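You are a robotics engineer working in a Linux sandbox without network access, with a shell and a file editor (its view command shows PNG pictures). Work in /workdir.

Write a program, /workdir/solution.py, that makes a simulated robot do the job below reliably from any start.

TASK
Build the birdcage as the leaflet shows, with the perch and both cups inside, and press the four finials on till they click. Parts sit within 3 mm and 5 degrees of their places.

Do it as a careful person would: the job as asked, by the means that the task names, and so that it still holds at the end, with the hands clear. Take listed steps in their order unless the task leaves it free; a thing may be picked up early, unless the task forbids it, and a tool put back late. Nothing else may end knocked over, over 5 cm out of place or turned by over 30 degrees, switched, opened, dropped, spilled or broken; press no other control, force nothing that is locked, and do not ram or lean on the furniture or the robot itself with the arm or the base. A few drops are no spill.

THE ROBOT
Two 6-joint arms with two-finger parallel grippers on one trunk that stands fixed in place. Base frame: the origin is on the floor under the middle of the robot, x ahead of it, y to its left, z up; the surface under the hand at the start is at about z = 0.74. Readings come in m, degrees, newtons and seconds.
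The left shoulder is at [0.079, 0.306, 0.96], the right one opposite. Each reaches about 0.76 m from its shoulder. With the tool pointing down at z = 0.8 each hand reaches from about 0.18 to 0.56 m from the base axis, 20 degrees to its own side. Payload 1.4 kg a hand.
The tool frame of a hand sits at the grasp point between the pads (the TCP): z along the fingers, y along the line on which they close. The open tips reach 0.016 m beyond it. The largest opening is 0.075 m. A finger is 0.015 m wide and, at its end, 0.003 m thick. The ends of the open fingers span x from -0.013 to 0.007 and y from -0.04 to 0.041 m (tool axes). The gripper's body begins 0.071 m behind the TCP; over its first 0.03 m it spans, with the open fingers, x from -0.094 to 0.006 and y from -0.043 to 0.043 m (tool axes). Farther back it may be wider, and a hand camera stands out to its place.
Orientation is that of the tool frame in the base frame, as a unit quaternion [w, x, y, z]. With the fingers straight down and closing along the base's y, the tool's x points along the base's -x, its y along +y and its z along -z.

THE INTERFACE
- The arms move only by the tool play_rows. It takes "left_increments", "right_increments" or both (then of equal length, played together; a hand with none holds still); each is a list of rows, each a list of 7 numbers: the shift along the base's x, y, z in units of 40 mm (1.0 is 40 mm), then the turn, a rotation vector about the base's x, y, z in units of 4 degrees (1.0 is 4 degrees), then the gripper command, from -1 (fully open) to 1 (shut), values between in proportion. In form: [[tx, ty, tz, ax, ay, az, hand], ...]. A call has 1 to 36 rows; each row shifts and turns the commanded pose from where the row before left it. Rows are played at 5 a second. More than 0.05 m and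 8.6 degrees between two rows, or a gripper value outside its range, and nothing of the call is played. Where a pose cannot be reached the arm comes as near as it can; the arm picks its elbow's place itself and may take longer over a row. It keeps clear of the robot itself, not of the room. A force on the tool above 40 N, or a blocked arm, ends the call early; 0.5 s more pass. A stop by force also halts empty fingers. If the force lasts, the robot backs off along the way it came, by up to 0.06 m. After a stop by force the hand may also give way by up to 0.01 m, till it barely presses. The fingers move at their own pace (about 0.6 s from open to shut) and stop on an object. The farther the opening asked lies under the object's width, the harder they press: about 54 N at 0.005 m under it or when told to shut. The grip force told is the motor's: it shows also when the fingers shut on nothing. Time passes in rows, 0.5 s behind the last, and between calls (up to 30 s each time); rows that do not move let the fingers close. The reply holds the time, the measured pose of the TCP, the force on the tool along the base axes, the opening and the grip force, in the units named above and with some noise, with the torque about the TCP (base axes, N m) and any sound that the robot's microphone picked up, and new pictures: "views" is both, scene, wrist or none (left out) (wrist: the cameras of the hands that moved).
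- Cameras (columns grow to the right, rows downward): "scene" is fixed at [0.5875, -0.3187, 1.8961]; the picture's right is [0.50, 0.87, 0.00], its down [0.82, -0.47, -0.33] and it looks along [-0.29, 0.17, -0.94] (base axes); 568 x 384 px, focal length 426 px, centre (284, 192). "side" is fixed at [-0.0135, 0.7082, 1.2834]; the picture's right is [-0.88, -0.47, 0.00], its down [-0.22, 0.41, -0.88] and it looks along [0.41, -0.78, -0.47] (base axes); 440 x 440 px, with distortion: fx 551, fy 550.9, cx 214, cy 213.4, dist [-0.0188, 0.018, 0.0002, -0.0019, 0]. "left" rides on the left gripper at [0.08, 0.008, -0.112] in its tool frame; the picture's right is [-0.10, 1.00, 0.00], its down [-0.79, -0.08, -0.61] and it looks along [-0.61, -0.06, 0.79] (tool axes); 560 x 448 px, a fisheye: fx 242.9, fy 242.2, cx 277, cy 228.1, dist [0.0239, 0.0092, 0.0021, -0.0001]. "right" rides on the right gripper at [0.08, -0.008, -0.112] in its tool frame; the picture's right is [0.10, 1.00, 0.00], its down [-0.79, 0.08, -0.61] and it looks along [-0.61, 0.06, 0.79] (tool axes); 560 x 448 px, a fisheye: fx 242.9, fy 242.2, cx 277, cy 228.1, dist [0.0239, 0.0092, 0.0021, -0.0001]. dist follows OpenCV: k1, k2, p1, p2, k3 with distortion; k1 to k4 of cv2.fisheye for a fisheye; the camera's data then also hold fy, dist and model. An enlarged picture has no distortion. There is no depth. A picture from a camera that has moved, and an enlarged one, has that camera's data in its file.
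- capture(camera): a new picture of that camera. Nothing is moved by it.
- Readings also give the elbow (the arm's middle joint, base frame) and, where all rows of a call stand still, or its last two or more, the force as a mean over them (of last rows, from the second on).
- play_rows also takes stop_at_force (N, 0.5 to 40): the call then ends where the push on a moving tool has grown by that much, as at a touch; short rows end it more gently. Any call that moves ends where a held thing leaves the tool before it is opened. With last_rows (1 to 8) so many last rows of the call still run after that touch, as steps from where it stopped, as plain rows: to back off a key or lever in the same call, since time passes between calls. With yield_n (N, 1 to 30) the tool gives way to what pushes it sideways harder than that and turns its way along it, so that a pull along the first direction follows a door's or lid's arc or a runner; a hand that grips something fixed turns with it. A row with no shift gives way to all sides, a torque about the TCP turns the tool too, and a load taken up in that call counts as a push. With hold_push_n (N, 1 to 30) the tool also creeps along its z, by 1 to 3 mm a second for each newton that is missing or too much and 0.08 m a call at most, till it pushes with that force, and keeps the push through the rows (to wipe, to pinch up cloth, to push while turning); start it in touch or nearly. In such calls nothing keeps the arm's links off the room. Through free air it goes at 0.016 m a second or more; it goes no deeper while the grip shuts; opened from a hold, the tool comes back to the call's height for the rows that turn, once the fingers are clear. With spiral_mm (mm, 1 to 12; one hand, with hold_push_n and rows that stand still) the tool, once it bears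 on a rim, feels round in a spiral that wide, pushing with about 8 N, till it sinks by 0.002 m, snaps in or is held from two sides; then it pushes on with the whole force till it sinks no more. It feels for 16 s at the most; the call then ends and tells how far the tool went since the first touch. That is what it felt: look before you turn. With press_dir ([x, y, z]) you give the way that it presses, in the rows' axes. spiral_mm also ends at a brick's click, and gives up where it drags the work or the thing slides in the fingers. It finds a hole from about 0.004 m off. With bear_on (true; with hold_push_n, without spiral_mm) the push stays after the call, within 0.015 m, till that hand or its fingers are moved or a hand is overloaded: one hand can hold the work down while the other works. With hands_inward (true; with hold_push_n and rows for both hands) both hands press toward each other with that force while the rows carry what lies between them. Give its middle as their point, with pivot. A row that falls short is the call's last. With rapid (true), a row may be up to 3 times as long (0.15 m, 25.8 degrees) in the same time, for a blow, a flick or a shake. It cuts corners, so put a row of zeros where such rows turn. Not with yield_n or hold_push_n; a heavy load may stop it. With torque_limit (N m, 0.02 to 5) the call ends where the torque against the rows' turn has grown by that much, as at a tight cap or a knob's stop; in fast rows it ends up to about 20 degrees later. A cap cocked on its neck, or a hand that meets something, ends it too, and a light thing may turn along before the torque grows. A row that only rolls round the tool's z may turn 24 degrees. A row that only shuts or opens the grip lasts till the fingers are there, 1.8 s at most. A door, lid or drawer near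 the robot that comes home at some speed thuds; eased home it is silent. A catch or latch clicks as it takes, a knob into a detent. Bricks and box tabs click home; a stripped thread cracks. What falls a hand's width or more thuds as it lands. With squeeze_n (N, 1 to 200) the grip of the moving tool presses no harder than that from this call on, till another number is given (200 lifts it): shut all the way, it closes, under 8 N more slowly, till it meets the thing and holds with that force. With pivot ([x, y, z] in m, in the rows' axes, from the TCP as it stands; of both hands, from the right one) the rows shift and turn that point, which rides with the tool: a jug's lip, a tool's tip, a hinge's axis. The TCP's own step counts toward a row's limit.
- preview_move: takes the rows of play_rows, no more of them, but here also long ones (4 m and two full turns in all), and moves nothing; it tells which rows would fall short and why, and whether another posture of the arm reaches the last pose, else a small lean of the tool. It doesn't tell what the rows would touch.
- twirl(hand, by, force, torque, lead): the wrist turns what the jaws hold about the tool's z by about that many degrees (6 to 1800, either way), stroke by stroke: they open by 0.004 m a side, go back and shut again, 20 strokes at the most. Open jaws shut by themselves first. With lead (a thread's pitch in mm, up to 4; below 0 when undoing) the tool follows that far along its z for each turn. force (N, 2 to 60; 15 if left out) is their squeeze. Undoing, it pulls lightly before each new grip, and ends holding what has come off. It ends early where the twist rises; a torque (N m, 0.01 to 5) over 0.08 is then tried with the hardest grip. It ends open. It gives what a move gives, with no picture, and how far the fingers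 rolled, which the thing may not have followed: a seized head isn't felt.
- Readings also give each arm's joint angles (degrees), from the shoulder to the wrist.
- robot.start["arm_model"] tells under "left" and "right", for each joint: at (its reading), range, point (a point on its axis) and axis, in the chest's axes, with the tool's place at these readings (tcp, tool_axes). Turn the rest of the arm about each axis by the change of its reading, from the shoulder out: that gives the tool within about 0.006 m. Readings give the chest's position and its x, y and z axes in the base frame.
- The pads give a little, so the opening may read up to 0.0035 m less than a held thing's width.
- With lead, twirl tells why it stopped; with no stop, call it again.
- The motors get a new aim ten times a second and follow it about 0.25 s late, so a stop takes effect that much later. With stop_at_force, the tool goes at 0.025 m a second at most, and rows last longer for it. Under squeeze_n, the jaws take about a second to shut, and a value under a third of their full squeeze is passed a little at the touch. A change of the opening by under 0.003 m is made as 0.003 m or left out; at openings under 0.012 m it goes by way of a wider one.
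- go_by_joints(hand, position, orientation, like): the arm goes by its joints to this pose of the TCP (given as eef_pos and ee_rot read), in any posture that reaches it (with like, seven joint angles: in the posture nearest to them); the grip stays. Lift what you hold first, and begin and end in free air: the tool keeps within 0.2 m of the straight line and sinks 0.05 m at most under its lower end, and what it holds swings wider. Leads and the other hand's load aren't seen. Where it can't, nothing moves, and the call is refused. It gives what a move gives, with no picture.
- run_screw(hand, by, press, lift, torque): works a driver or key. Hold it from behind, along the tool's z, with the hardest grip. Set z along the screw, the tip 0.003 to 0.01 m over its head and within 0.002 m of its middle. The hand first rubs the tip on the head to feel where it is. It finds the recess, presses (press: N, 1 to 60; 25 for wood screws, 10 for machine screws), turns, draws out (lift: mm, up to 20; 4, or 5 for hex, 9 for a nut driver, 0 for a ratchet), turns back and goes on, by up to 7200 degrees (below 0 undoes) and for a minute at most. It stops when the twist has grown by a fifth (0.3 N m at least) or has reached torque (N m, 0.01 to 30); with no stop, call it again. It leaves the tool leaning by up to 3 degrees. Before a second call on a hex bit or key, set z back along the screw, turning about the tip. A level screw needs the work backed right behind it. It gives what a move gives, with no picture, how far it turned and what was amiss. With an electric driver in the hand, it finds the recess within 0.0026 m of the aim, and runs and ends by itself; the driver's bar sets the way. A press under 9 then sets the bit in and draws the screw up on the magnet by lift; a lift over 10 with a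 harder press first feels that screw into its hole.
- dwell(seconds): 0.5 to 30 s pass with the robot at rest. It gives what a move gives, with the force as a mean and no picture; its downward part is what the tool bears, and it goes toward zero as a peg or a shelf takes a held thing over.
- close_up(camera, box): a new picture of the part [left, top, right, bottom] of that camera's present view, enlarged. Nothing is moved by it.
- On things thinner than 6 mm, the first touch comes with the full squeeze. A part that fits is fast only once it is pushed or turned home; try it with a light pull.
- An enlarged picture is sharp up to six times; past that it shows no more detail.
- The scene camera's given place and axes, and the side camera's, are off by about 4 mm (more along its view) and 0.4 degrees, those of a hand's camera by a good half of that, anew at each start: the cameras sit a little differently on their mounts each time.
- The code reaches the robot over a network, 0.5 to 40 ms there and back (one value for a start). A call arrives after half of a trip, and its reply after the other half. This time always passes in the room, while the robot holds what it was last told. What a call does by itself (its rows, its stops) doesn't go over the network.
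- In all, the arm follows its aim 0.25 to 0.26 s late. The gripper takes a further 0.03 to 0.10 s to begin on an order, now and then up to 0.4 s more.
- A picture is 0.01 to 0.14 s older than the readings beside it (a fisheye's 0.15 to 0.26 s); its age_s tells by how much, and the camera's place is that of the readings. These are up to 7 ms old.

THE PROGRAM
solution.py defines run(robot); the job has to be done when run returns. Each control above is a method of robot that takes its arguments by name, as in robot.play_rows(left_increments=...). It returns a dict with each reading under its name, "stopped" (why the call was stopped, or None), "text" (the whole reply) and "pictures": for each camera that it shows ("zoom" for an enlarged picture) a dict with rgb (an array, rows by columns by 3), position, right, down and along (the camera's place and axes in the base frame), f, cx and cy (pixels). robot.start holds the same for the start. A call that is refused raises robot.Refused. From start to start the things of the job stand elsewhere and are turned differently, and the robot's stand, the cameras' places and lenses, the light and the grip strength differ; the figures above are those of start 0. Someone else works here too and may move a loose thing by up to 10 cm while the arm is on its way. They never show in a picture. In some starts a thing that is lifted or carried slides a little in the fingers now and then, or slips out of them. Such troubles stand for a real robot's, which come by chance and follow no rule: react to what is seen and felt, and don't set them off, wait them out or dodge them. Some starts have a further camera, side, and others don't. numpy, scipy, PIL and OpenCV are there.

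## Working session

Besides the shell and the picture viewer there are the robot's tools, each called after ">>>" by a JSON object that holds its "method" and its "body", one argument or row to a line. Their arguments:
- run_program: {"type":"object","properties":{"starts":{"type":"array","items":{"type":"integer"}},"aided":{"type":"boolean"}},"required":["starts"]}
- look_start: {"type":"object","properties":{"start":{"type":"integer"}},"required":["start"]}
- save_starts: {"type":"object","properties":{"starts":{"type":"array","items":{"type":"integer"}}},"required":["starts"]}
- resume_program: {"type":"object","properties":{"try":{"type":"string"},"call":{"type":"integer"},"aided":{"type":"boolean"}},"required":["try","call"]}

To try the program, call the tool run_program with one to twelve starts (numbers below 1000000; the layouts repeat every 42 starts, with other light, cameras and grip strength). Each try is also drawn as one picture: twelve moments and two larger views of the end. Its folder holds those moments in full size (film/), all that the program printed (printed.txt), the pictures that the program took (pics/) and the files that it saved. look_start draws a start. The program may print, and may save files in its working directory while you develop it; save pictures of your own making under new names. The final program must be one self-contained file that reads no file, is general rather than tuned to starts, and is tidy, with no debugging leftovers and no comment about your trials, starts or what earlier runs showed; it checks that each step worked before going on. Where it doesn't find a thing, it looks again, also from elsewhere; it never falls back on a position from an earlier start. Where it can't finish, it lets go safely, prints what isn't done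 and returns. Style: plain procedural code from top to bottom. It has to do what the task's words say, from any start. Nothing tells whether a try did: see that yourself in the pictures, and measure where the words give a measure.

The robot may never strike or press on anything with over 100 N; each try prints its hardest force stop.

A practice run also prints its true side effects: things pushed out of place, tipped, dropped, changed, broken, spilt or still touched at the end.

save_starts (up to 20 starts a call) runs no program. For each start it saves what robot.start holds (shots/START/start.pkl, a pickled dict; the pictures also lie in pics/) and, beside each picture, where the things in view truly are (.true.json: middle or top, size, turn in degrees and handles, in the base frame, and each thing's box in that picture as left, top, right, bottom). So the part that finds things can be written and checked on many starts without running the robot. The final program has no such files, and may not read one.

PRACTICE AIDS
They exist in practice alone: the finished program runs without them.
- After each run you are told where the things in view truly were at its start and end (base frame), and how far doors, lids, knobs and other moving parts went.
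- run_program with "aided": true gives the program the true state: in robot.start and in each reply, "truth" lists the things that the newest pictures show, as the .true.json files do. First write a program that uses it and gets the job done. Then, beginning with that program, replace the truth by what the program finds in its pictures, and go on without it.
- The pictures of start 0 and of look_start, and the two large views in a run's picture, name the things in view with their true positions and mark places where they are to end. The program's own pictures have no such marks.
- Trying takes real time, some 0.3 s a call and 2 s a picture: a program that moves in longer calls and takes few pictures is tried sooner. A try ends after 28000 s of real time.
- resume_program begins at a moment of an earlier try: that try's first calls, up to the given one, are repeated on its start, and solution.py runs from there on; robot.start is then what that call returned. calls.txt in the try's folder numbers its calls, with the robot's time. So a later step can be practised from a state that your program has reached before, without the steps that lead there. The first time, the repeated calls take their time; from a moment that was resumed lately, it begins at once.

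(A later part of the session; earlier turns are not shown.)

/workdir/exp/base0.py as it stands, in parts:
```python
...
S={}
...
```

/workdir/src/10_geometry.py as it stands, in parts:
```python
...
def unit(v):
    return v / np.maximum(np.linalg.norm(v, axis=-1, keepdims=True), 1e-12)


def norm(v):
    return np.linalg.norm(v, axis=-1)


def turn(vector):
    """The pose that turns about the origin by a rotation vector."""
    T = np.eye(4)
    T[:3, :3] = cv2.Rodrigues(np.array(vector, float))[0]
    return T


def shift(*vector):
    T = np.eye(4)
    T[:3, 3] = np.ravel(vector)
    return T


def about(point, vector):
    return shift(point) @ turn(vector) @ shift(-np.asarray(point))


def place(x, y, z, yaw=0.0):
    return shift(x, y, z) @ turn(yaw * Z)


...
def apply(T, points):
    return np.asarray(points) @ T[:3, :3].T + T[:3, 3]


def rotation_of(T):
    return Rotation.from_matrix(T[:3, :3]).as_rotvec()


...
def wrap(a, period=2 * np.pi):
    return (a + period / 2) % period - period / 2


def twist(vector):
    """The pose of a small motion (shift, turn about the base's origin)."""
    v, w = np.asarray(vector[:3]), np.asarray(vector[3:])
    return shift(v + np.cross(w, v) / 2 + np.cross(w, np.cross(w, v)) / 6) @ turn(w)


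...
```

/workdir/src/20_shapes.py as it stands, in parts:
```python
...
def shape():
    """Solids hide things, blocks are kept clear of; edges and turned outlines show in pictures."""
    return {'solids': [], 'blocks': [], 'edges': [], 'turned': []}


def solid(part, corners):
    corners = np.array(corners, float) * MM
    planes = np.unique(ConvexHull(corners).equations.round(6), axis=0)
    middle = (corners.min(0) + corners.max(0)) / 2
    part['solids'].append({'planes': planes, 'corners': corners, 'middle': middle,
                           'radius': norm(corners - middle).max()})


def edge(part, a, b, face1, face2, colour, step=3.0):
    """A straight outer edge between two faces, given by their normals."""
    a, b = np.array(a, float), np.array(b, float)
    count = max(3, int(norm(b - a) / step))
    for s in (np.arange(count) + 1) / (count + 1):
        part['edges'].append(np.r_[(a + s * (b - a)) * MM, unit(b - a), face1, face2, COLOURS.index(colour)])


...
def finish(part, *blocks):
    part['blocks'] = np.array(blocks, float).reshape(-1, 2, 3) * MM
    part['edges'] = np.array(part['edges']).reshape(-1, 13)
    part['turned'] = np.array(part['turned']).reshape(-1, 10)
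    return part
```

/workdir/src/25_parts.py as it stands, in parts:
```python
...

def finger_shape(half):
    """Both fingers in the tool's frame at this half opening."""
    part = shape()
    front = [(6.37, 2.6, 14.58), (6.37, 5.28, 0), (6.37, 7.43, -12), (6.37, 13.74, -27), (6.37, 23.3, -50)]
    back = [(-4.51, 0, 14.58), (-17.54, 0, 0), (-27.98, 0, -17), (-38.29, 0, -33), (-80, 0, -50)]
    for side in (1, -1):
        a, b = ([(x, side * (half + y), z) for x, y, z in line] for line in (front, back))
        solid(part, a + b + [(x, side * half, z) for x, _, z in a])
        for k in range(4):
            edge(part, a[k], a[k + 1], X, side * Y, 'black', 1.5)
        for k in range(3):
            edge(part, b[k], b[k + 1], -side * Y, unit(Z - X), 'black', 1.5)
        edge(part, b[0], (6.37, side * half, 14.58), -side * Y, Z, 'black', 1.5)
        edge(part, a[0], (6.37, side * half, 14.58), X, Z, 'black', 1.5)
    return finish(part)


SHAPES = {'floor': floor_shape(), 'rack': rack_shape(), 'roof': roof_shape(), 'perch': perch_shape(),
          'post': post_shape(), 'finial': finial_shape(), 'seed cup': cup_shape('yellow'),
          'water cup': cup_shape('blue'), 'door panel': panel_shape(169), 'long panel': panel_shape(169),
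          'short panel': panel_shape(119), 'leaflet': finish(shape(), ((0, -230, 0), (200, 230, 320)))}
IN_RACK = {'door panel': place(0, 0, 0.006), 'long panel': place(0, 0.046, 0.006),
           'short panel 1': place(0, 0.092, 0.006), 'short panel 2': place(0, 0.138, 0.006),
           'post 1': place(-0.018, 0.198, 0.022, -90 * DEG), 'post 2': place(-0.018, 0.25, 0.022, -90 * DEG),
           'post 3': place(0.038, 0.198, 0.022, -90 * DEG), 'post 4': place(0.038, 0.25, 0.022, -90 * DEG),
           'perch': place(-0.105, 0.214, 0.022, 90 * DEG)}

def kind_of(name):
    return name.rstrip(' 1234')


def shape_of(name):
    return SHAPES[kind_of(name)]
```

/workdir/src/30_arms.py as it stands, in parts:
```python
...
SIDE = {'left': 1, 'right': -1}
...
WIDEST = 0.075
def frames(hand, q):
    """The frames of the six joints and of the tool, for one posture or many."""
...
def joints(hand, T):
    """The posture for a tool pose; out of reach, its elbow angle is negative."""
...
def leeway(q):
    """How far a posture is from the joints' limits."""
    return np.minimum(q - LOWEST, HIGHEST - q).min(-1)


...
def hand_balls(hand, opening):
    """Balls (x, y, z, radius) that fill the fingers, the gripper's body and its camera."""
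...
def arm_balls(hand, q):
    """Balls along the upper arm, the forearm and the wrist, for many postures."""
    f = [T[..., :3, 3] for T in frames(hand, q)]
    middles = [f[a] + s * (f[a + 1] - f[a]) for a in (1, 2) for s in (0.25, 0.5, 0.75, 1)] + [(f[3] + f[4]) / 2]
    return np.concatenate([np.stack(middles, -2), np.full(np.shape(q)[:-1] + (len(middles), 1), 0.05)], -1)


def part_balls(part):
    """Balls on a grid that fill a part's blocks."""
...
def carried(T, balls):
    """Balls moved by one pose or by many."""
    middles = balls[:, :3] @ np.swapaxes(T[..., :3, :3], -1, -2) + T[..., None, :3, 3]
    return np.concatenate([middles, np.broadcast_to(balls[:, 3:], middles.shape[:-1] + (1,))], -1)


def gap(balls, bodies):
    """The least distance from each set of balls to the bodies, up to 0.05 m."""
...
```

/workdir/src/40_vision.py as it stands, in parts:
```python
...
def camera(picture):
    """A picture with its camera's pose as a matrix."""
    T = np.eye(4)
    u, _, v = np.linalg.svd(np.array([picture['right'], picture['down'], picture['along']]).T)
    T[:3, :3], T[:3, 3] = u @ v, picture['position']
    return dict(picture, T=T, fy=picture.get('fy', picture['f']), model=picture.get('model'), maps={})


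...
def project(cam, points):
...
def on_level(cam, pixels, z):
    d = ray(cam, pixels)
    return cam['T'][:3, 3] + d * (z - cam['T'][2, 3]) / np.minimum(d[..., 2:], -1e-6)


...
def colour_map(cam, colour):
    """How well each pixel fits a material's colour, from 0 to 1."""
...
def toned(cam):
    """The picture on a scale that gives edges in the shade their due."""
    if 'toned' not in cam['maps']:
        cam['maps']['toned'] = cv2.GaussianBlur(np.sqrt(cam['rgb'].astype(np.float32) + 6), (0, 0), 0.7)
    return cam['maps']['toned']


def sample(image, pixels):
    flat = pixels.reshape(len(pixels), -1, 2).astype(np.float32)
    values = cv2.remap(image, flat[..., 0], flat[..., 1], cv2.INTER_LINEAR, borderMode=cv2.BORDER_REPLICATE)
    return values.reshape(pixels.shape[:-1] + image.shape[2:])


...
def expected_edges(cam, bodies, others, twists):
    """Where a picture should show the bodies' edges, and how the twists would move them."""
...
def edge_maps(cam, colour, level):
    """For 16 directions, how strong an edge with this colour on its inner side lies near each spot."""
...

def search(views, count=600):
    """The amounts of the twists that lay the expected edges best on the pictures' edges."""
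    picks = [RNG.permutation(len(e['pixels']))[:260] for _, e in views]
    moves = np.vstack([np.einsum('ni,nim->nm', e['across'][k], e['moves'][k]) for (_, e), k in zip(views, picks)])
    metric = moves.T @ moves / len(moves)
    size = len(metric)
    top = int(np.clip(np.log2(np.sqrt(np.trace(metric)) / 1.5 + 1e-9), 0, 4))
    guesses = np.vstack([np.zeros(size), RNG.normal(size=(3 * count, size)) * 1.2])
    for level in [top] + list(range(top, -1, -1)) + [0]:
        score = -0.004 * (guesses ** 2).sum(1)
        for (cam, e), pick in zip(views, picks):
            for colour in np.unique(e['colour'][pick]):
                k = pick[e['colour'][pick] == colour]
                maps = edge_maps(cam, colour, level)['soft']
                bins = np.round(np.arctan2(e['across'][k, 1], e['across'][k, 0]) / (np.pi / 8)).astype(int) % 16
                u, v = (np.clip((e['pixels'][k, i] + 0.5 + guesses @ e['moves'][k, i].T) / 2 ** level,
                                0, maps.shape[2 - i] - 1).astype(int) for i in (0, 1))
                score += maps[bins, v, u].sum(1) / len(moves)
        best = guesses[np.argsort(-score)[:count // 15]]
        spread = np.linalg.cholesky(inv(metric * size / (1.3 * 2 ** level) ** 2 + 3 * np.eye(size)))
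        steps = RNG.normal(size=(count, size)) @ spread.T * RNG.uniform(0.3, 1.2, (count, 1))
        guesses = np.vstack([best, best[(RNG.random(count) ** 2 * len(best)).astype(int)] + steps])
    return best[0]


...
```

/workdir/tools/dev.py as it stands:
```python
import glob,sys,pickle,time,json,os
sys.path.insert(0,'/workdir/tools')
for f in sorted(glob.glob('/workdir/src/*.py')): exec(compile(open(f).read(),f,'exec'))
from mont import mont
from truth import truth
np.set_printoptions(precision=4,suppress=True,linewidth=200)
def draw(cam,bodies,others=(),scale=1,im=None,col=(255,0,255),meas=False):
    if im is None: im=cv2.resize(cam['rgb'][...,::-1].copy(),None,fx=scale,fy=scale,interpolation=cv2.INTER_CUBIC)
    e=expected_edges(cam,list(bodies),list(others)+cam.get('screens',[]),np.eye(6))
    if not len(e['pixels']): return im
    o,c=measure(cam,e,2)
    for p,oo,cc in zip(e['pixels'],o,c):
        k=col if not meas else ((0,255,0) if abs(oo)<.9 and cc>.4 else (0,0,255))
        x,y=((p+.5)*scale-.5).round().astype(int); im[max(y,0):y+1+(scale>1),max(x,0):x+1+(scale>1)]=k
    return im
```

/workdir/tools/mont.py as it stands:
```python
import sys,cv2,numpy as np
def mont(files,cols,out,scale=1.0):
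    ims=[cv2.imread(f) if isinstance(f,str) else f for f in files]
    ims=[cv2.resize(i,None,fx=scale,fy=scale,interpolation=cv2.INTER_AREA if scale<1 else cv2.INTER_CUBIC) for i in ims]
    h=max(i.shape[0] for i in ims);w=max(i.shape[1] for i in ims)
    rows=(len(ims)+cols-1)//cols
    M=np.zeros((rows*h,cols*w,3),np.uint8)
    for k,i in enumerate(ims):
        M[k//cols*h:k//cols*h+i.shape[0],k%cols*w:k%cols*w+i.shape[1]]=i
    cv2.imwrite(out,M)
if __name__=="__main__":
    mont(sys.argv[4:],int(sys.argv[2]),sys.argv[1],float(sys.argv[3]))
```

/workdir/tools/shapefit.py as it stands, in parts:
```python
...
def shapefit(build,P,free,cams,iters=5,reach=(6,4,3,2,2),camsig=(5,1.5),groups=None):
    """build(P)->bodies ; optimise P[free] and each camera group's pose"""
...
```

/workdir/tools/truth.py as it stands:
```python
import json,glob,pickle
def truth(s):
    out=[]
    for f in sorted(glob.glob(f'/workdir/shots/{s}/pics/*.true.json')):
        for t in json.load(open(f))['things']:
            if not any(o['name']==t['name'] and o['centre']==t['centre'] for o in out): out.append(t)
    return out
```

```bash
cd /workdir; cat > /tmp/plat.py <<'E'
exec(open('/workdir/tools/shapefit.py').read())
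HUES['black']=(0,180,1,0,.35,.001,.6)
def plat(P):
    r=shape(); box(r,(P['xb'],-P['y'],P['zb']),(P['xf'],P['y'],P['zt']),'black',10); return [(finish(r),np.eye(4))]
cams=[camera(pickle.load(open(f'shots/{s}/start.pkl','rb'))['pictures']['scene']) for s in range(46)]
# brute force: front top edge line (x,z)
xs=np.arange(.10,.26,.003); zs=np.arange(.76,.96,.004); ys=np.arange(-.36,.36,.01); S=np.zeros((len(xs),len(zs)))
for c in cams:
    g=toned(c); P=np.stack(np.meshgrid(xs,zs,ys,indexing='ij'),-1)[...,[0,2,1]].reshape(-1,len(ys),3)
    a=sample(g,project(c,P+[.004,0,0]));b=sample(g,project(c,P-[.004,0,0])); d=norm(a-b); S+=np.median(d/(d+1),axis=1).reshape(S.shape)
for k in np.argsort(-S.ravel())[:6]: i,j=np.unravel_index(k,S.shape); print(xs[i].round(3),zs[j].round(3),S[i,j].round(1))
im=cv2.applyColorMap((255*(S-S.min())/np.ptp(S)).astype(np.uint8).T[::-1].copy(),cv2.COLORMAP_JET)
i,j=np.unravel_index(S.argmax(),S.shape)
P=dict(xb=-100.1,y=400.1,zb=zs[j]*1000-60,xf=xs[i]*1000,zt=zs[j]*1000)
mont([cv2.resize(im,(568,384),interpolation=0)]+[draw(cams[s],plat(P)) for s in(6,24,26,42,7)],3,'my/m.png',.8)
E
python3 /tmp/plat.py
```

```text
0.166 0.864 30.4
0.166 0.868 30.1
0.166 0.86 29.8
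0.166 0.856 29.0
0.163 0.86 28.9
0.166 0.872 28.9
```

View /workdir/my/m.png

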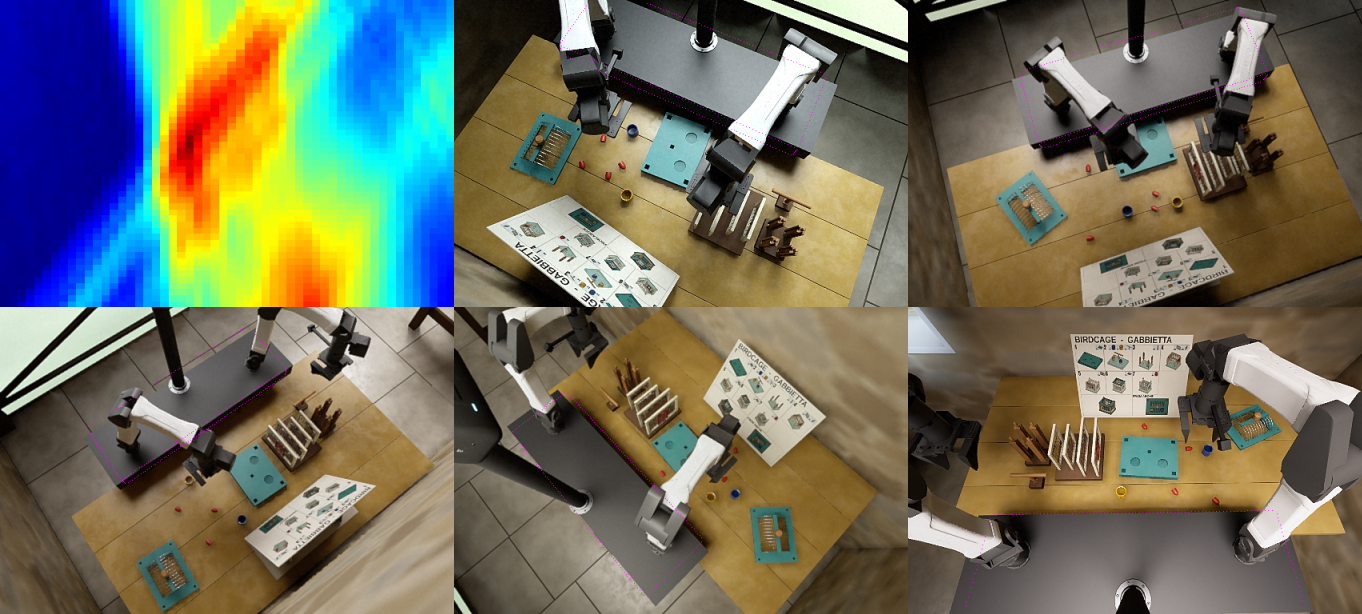

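```bash
cd /workdir; cat > /tmp/plat.py <<'E'
exec(open('/workdir/tools/shapefit.py').read())
HUES['black']=(0,180,1,0,.35,.001,.6)
def plat(P):
    r=shape(); box(r,(P['xb'],-P['y'],P['zb']),(P['xf'],P['y'],P['zt']),'black',10); return [(finish(r),np.eye(4))]
for zt,zb in((895,830),(870,810)):
  cams=[camera(pickle.load(open(f'shots/{s}/start.pkl','rb'))['pictures']['scene']) for s in range(46)]
  P=dict(xb=-115.1,y=410.1,zb=zb+.1,xf=166.1,zt=zt+.1)
  shapefit(plat,P,list(P),cams,9,(6,6,5,4,4,3,3,2),camsig=(3,.25))
mont([draw(cams[s],plat(P),meas=True) for s in(6,24,26,42,7,8)],3,'my/m.png',.9)
E
python3 /tmp/plat.py
```

```text
xb=-119.64(0.89) y=424.82(0.56) zb=865.21(1.48) xf=168.95(0.73) zt=865.24(1.48) | share 0.64
xb=-116.24(0.89) y=413.61(0.55) zb=811.71(1.61) xf=164.08(0.73) zt=871.89(1.46) | share 0.55
```

View /workdir/my/m.png

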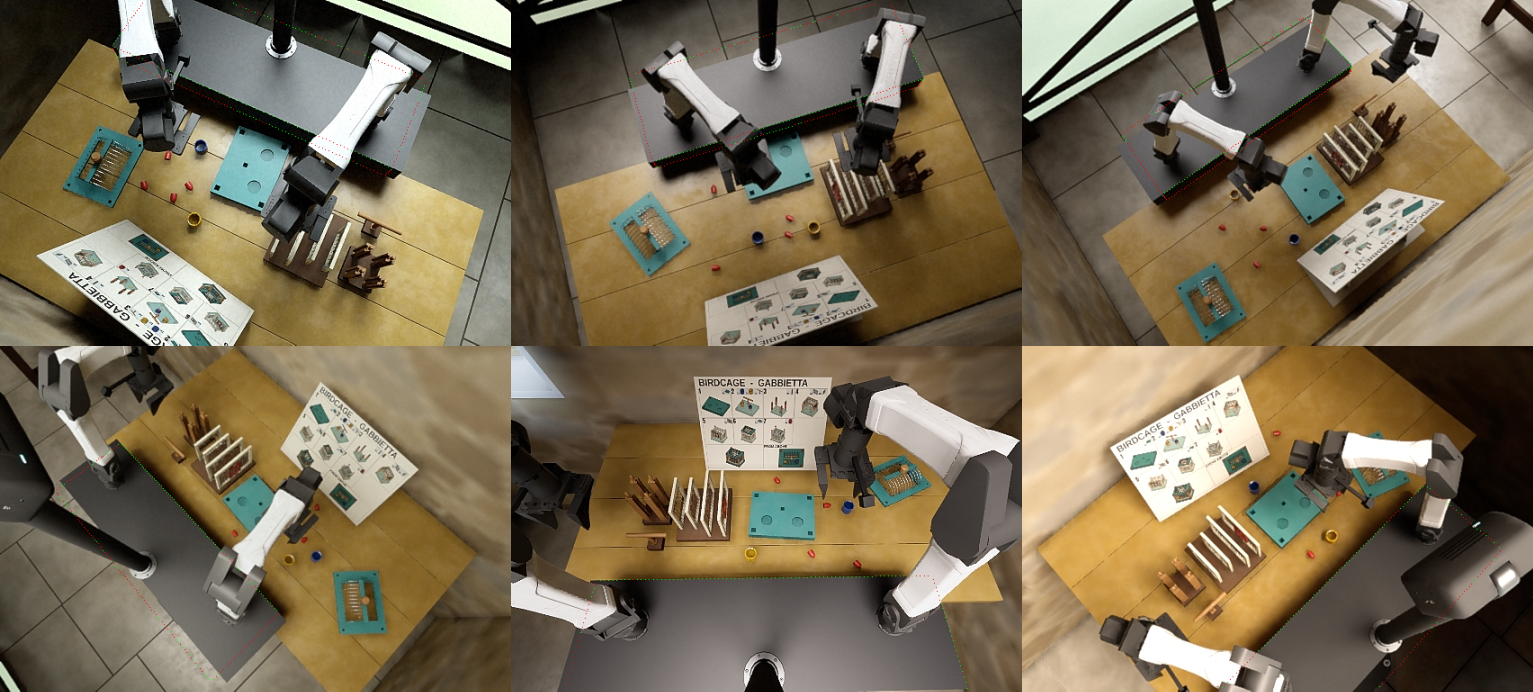

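```bash
cd /workdir; python3 - <<'E'
s=open('src/25_parts.py').read()
s=s.replace('''def finger_shape(half):''','''def leaflet_shape():
    """The leaning card, from the middle of its foot."""
    part, face = shape(), unit(np.array([-271, 0, 140.0]))
    solid(part, [(x, y, z) for x, z in ((0, 0), (140, 271), (142, 0)) for y in (-212, 212)])
    edge(part, (0, -212, 0), (0, 212, 0), face, -Z, 'cream', 8)
    for k in (-1, 1):
        edge(part, (0, 212 * k, 0), (140, 212 * k, 271), face, k * Y, 'cream', 8)
    return finish(part, *[((z * 0.48 - 4, -218, z), (220, 218, z + 30)) for z in range(0, 290, 30)])


def finger_shape(half):''')
s=s.replace("'leaflet': finish(shape(), ((0, -230, 0), (200, 230, 320)))}","'leaflet': leaflet_shape()}")
s=s.replace('''def kind_of(name):''','''LYING = shift(0, 0, 9 * MM) @ turn(90 * DEG * Y) @ shift(0, 0, -10 * MM)     # a finial, its tip toward x


def kind_of(name):''')
open('src/25_parts.py','w').write(s)
s=open('src/30_arms.py').read()
i=s.index('ROOM =')
s=s[:i]+'''def bulk(*blocks):
    part = shape()
    for low, high in blocks:
        box(part, low, high)
    return finish(part, *blocks)


TABLE_TOP = (bulk(((-500, -2000, 0), (2000, 2000, TABLE / MM))), np.eye(4))
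TRUNK = (bulk(((-150, -440, 800), (170, 440, 880)), ((-60, -45, 880), (50, 45, 1900))), np.eye(4))
ARM_BULK = {1: bulk(((-45, -50, -40), (45, 50, 300))), 2: bulk(((-100, -50, -40), (40, 50, 285))),
            6: bulk(((-94, -50, -215), (6, 50, -50)), ((0, -25, -140), (95, 25, -100)),
                    ((-40, -25, -50), (6, 25, 14)))}      # by the index of the frame that carries it


'''
open('src/30_arms.py','w').write(s)
E
cat > src/50_motion.py <<'E'
# ---------------------------------------------------------------- moving the arms

ARMS = {}       # per hand: commanded and read pose, grip, load, and the errors of its readings
THINGS = {}     # name -> pose, of all that stands on the table or in the cage

# The errors: joint offsets, a twist of the base, a twist of the tool, and one that holds only nearby.
ERROR_SPREAD = np.r_[np.array([1.5, 2.5, 2.5, 3.5, 2.5, 2.5]) * DEG, [7 * MM] * 3, [0.4 * DEG] * 3,
                     [3 * MM] * 3, [0.7 * DEG] * 3, [1.2 * MM] * 3, [0.3 * DEG] * 3]
PARKED = np.array([60, -30, 110, 70, 0, 0]) * DEG


class Trouble(Exception):
    """A step went wrong and has to be looked at anew."""


def reading(reply, hand):
    T = shift(reply[hand + '_eef_pos'])
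    T[:3, :3] = Rotation.from_quat(np.roll(reply[hand + '_ee_rot'], -1)).as_matrix()
    return T


def take_readings(reply):
    for hand, arm in ARMS.items():
        arm.update(read=reading(reply, hand), opening=reply[hand + '_opening'],
                   force=np.array(reply[hand + '_force']))


def true_tool(hand, q=None, error=None):
    """Where the tool really is at these joint readings, by default the present ones."""
    e = ARMS[hand]['error'] if error is None else error
    q = joints(hand, ARMS[hand]['read']) if q is None else q
    return twist(e[6:12]) @ frames(hand, q + e[:6])[-1] @ twist(e[12:18] + e[18:])


def posture(hand, T):
    """The joint readings that really bring the tool to these poses."""
    e = ARMS[hand]['error']
    return joints(hand, inv(twist(e[6:12])) @ T @ inv(twist(e[12:18] + e[18:]))) - e[:6]


def play(robot, hand, postures, **options):
    """Command the postures, one a row; gives the reason if the robot stopped early."""
    arm, rows = ARMS[hand], []
    for T in frames(hand, np.array(postures))[-1]:
        rows.append([*(T[:3, 3] - arm['aim'][:3, 3]) / 0.04, *rotation_of(T @ inv(arm['aim'])) / (4 * DEG), arm['grip']])
        arm['aim'] = T
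    for k in range(0, len(rows), 36):
        reply = robot.play_rows(**{hand + '_increments': np.array(rows[k:k + 36]).tolist()}, **options)
        take_readings(reply)
        arm['heard'] += reply['text']
        if reply['stopped']:
            arm['aim'] = arm['read']
            return reply['stopped']
    return None


def aimed(hand):
    return joints(hand, ARMS[hand]['aim'])


def between(a, b, count):
    """Poses from just after a up to b on the straight line."""
    way = rotation_of(b @ inv(a))
    return np.array([shift(s * (b[:3, 3] - a[:3, 3])) @ about(a[:3, 3], s * way) @ a
                     for s in (np.arange(count) + 1) / count])


def paced(hand, path, step):
    """Rows along a chain of postures, gentle at both ends."""
    dense = np.vstack([np.linspace(a, b, 30, endpoint=False) for a, b in zip(path, path[1:])] + [path[-1]])
    T = frames(hand, dense)[-1]
    turns = Rotation.from_matrix(T[1:, :3, :3] @ np.swapaxes(T[:-1, :3, :3], 1, 2)).magnitude()
    turns = np.maximum(turns, np.abs(np.diff(dense, axis=0)).max(1))
    cost = np.r_[0, np.cumsum(np.maximum(norm(np.diff(T[:, :3, 3], axis=0)) / step, turns / (7 * DEG)))]
    speeds = [min(1, 0.35 * (k + 1), 0.35 * (count - k)) for count in [int(cost[-1]) + 3] for k in range(count)]
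    marks = np.cumsum(speeds) / sum(speeds) * cost[-1]
    return np.stack([np.interp(marks, cost, column) for column in dense.T], 1)


def go(robot, hand, path, step=0.035):
    """Move through free air along a chain of postures."""
    stopped = play(robot, hand, paced(hand, [aimed(hand), *path], step))
    if stopped:
        raise Trouble(f'the {hand} arm was stopped: {stopped}')


def line(robot, hand, T, step=0.015):
    go(robot, hand, posture(hand, between(true_tool(hand, aimed(hand)), T, 6)), step)


def set_grip(robot, hand, opening, **options):
    ARMS[hand]['grip'] = float(np.clip(1 - 2 * opening / WIDEST, -1, 1))
    return play(robot, hand, [aimed(hand)], **options)


def bodies_of(names):
    return [(shape_of(name), THINGS[name]) for name in names]


def arm_bodies(hand):
    e = ARMS[hand]['error']
    links = frames(hand, joints(hand, ARMS[hand]['read']) + e[:6])
    return [(part, twist(e[6:12]) @ links[k]) for k, part in ARM_BULK.items()]


def other(hand):
    return 'left' if hand == 'right' else 'right'


def obstacles(*but):
    return [TABLE_TOP, TRUNK] + bodies_of(name for name in THINGS if name not in but)


def room_for(hand, q, opening, bodies, load=None):
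    """The least gap that the arm and its load, as (name, pose in the tool), leave in each posture."""
    balls = hand_balls(hand, opening)
    if load:
        balls = np.vstack([balls, carried(load[1], part_balls(shape_of(load[0])))])
    e = ARMS[hand]['error']
    return gap(np.concatenate([carried(true_tool(hand, q), balls),
                               carried(twist(e[6:12]), arm_balls(hand, q + e[:6]))], -2), bodies)


def free_path(hand, goal):
    """Postures that lead to the goal clear of everything: straight, or by a way point or two."""
    arm, start = ARMS[hand], aimed(hand)
    bodies = obstacles() + arm_bodies(other(hand))
    ends = np.array([start, goal])
    end_room, end_place = room_for(hand, ends, arm['opening'], bodies, arm['load']), true_tool(hand, ends)[:, :3, 3]

    def clear(a, b):
        q = np.linspace(a, b, int(np.abs(b - a).max() / (2 * DEG)) + 2)
        away = norm(true_tool(hand, q)[:, None, :3, 3] - end_place)
        need = np.minimum((np.minimum(end_room, end_room * 0.7) - MM + 0.15 * away).min(1), 0.02)
        return all((room_for(hand, q[k], arm['opening'], bodies, arm['load']) > need[k]).all()
                   for k in (slice(2, None, 5), slice(None)) if len(q[k]))

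    if clear(start, goal):
        return [goal]
    reached = [[start], [goal]]
    for attempt in range(400):
        side = attempt % 2
        wide = min(attempt / 60, 1.5)
        T = shift(RNG.normal(size=3) * 0.05 * wide + Z * (0.03 + 0.012 * (attempt % 17))) @ true_tool(hand, ends[side])
        way = posture(hand, T) + RNG.normal(size=6) * 0.1 * wide
        if leeway(way) < 0:
            way = ends[side] + (PARKED * [0, 1, 1, 1, 1, 1] - ends[side]) * [0, 1, 1, 1, 1, 0] * RNG.uniform(0.1, 1)
        if clear(ends[side], way):
            reached[side].append(way)
            for across in reached[1 - side][:1] + reached[1 - side][1:][-3:]:
                if clear(way, across):
                    return [across, way, goal] if side else [way, across, goal]
    raise Trouble(f'the {hand} arm finds no free way')


def travel(robot, hand, goal):
    if np.abs(goal - aimed(hand)).max() > 0.2 * DEG:
        go(robot, hand, free_path(hand, goal), 0.03 if ARMS[hand]['load'] else 0.04)


def park(robot, hand):
    travel(robot, hand, PARKED * [SIDE[hand], 1, 1, 1, 1, 1])


E
cat > src/60_survey.py <<'E'
# ---------------------------------------------------------------- finding things from above

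WORK_AREA = (0.16, 0.76, -0.8, 0.62)      # least and most x, least and most y


def scan(cam, bodies, yaws, level, count):
    """The best few places on the table for bodies given in a frame that stands on it."""
    cell = 0.06 * 2 ** (level / 2)
    reach = max(norm(apply(T, s['corners'])[:, :2]).max() for part, T in bodies for s in part['solids'])
    colours = np.unique(np.hstack([part['edges'][:, 12] for part, _ in bodies])).astype(int)
    fits = np.max([colour_map(cam, COLOURS[c]) for c in colours], 0)
    coloured = on_level(cam, np.argwhere(fits > 0.5)[:, ::-1], TABLE + 0.01)[:, :2]
    offsets = np.arange(-0.55, 0.56, 0.002 * 2 ** level / cell) * cell
    shifts = np.array(list(itertools.product(offsets, offsets)))
    found = []
    for x, y in itertools.product(np.arange(*WORK_AREA[:2], cell) + cell / 2, np.arange(*WORK_AREA[2:], cell) + cell / 2):
        if not (np.abs(coloured - [x, y]).max(1) < cell / 2 + min(reach, 0.06)).any():
            continue
        for yaw in yaws:
            e = expected_edges(cam, [(part, place(x, y, TABLE, yaw) @ T) for part, T in bodies], [], np.eye(6)[:2])
            pick = RNG.permutation(len(e['pixels']))[:300]
            if len(pick) > 20:
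                score = match(cam, e, pick, shifts, level) / (len(pick) + 10)
                found.append((score.max(), *(shifts[score.argmax()] + [x, y]), yaw))
    best = []
    for _, x, y, yaw in sorted(found, reverse=True):
        if len(best) < count and all(np.hypot(x - T[0, 3], y - T[1, 3]) > min(reach * 1.2, 0.03) for T in best):
            best.append(place(x, y, TABLE, yaw))
    return best


def enlarged(robot, name, cam, points, least=40):
    """A close-up of a camera's view that holds these points."""
    pixels = project(cam, points)
    rows, columns = cam['rgb'].shape[:2]
    aspect = np.array([columns / rows if name == 'scene' else 1, 1])
    half = min(max((np.ptp(pixels, axis=0) / aspect).max() / 2 + 6, least), rows / 2 - 1) * aspect
    middle = np.clip((pixels.min(0) + pixels.max(0)) / 2, half, [columns, rows] - half)
    reply = robot.close_up(camera=name, box=[int(v) for v in (*(middle - half), *(middle + half))])
    return camera(reply['pictures']['zoom'])


def corners_of(bodies):
    return np.vstack([apply(T, s['corners']) for part, T in bodies for s in part['solids']])


E
python3 - <<'E'
s=open('/workdir/src/40_vision.py').read()
old=s[s.index("        for (cam, e), pick in zip(views, picks):\n            for colour"):s.index("        best = guesses[np.argsort")]
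s=s.replace(old,'''        score += sum(match(cam, e, pick, guesses, level) for (cam, e), pick in zip(views, picks)) / len(moves)
''')
s=s.replace('''def search(views, count=600):''','''def match(cam, e, pick, guesses, level):
    """For each guess of the twists' amounts, how many of the picked edges then lie on the picture's."""
    score = np.zeros(len(guesses))
    for colour in np.unique(e['colour'][pick]):
        k = pick[e['colour'][pick] == colour]
        maps = edge_maps(cam, colour, level)['soft']
        bins = np.round(np.arctan2(e['across'][k, 1], e['across'][k, 0]) / (np.pi / 8)).astype(int) % 16
        u, v = (np.clip((e['pixels'][k, i] + 0.5 + guesses @ e['moves'][k, i].T) / 2 ** level,
                        0, maps.shape[2 - i] - 1).astype(int) for i in (0, 1))
        score += maps[bins, v, u].sum(1)
    return score


def search(views, count=600):''')
open('/workdir/src/40_vision.py','w').write(s)
E
cat > /tmp/sv.py <<'E'
exec(open('/workdir/tools/dev.py').read())
I=np.eye(4)
J={'floor':('cage floor',[(SHAPES['floor'],I)],np.arange(0,360,8)*DEG,1,2),'roof':('cage roof',[(SHAPES['roof'],I)],np.arange(0,180,8)*DEG,1,2),
'rack':('door panel',[(SHAPES['rack'],I)]+[(shape_of(n),T) for n,T in IN_RACK.items()],[0],1,2),
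'seed':('seed cup',[(SHAPES['seed cup'],I)],[0],0,4),'water':('water cup',[(SHAPES['water cup'],I)],[0],0,3),'finial':('finial',[(SHAPES['finial'],LYING)],np.arange(0,360,45)*DEG,0,8),'leaflet':('door panel',[(SHAPES['leaflet'],I)],np.arange(-15,16,5)*DEG,1,1)}
for s in map(int,sys.argv[1:]):
    c=camera(pickle.load(open(f'shots/{s}/start.pkl','rb'))['pictures']['scene']); tr=json.load(open(f'shots/{s}/pics/000_scene.true.json'))['things']; o=''
    for k,(n,B,yaws,lv,cnt) in J.items():
        t=time.time(); R=scan(c,B,yaws,lv,cnt); t=time.time()-t
        o+=' %s(%.0fs)'%(k,t)
        for x in tr:
            if x['name']==n:
                if k=='leaflet': o+=str(((R[0][:2,3]-x['centre'][:2])*1000).round()); continue
                d=[norm(T[:2,3]-x['centre'][:2])*1000 for T in R]; o+=' %d:%.0f'%(np.argmin(d),min(d))
    print(s,o)
E
python3 /tmp/sv.py 0 1 6 7 8 24 26 42 20 14
```

```text
0  floor(13s) 0:9 roof(10s) 0:8 rack(4s) 0:12 seed(1s) 0:11 water(0s) 0:7 finial(0s) 2:9 3:11 0:8 leaflet(2s)[ 203. -249.]Traceback (most recent call last):
  File "/tmp/sv.py", line 14, in <module>
    d=[norm(T[:2,3]-x['centre'][:2])*1000 for T in R]; o+=' %d:%.0f'%(np.argmin(d),min(d))
                                                                      ~~~~~~~~~^^^
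    return _wrapfunc(a, 'argmin', axis=axis, out=out, **kwds)
    return _wrapit(obj, method, *args, **kwds)
    result = getattr(arr, method)(*args, **kwds)
ValueError: attempt to get argmin of an empty sequence
```

```bash
cd /workdir; cat > /tmp/cs.py <<'E'
exec(open('/workdir/tools/dev.py').read())
S={k:[] for k in('table','floor','finial','seed cup','water cup')}
T=[]
for s in range(46):
    c=camera(pickle.load(open(f'shots/{s}/start.pkl','rb'))['pictures']['scene']); tr=json.load(open(f'shots/{s}/pics/000_scene.true.json'))['things']
    colour_map(c,'red'); H=c['maps']['hsv']; H[...,0]=wrap(H[...,0]-150,360)+150
    for x in tr:
        l,t,r,b=x['box']; P=H[max(t,0):b+1,max(l,0):r+1].reshape(-1,3)
        if x['name']=='finial': S['finial'].append(P[np.argmin(np.abs(P[:,0])-20*P[:,1])])
        if x['name']=='cage floor': S['floor'].append(np.median(P[np.abs(P[:,0]-176)<40],0))
        if x['name']=='seed cup':
            S['seed cup'].append(P[np.argsort(-P[:,1]*np.minimum(P[:,2],.4))[5]]); S['table'].append(np.median(H[max(t-8,0):b+9,max(l-8,0):r+9].reshape(-1,3),0))
        if x['name']=='water cup': S['water cup'].append(P[np.argsort(np.abs(P[:,0]-225)-40*P[:,1])[8]])
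        if x['name'] in('seed cup','water cup'):
            m=(l+r)//2,(t+b)//2; T.append((x['name'],cv2.getRectSubPix(c['rgb'][...,::-1].copy(),(24,24),m)))
for k,v in S.items(): print(k,len(v),*[np.nanpercentile(np.array(v)[:,i],[0,10,50,90,100]).round(2) for i in range(3)])
mont([t for n,t in sorted(T,key=lambda a:a[0])],18,'my/m.png',3)
E
python3 /tmp/cs.py
```

```text
Traceback (most recent call last):
  File "/tmp/cs.py", line 8, in <module>
    l,t,r,b=x['box']; P=H[max(t,0):b+1,max(l,0):r+1].reshape(-1,3)
            ~^^^^^^^
KeyError: 'box'
```

View /workdir/my/m.png

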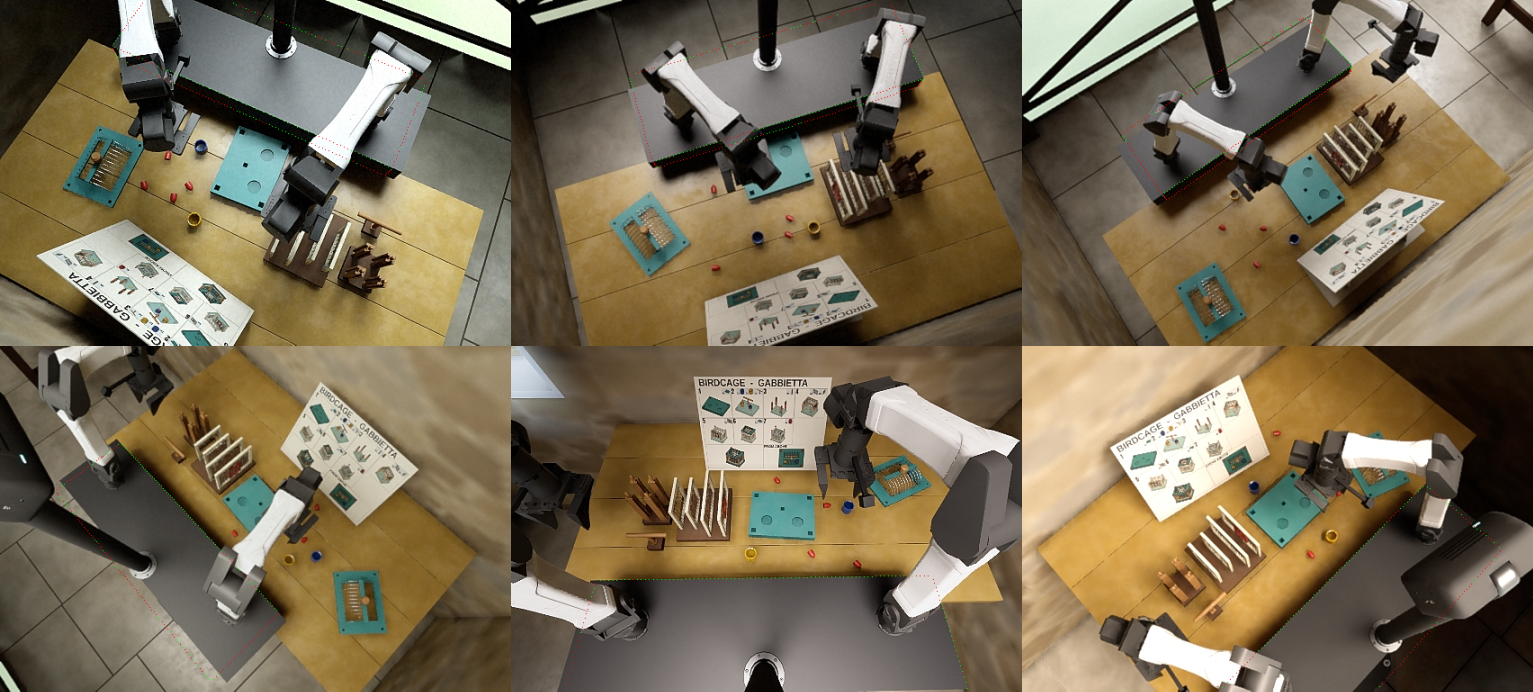

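```bash
cd /workdir; sed -i "s/^    for x in tr:/    for x in [x for x in tr if 'box' in x]:/" /tmp/cs.py; python3 /tmp/cs.py
```

```text
table 43 [31.87 36.05 38.75 41.1  45.74] [0.17 0.45 0.63 0.71 0.77] [0.27 0.42 0.57 0.73 0.78]
floor 46 [162.02 167.46 173.56 180.54 199.87] [0.18 0.32 0.43 0.46 0.51] [0.4  0.48 0.54 0.71 0.75]
finial 112 [ 0.29  3.43  5.86  7.81 10.09] [0.49 0.71 0.81 0.88 0.97] [0.09 0.43 0.56 0.75 0.87]
seed cup 43 [30.11 35.85 38.47 41.88 45.23] [0.67 0.81 0.94 0.98 0.99] [0.34 0.39 0.45 0.54 0.65]
water cup 42 [219.73 223.38 226.11 235.52 240.9 ] [0.23 0.63 0.82 0.92 0.94] [0.01 0.07 0.19 0.29 0.47]
```

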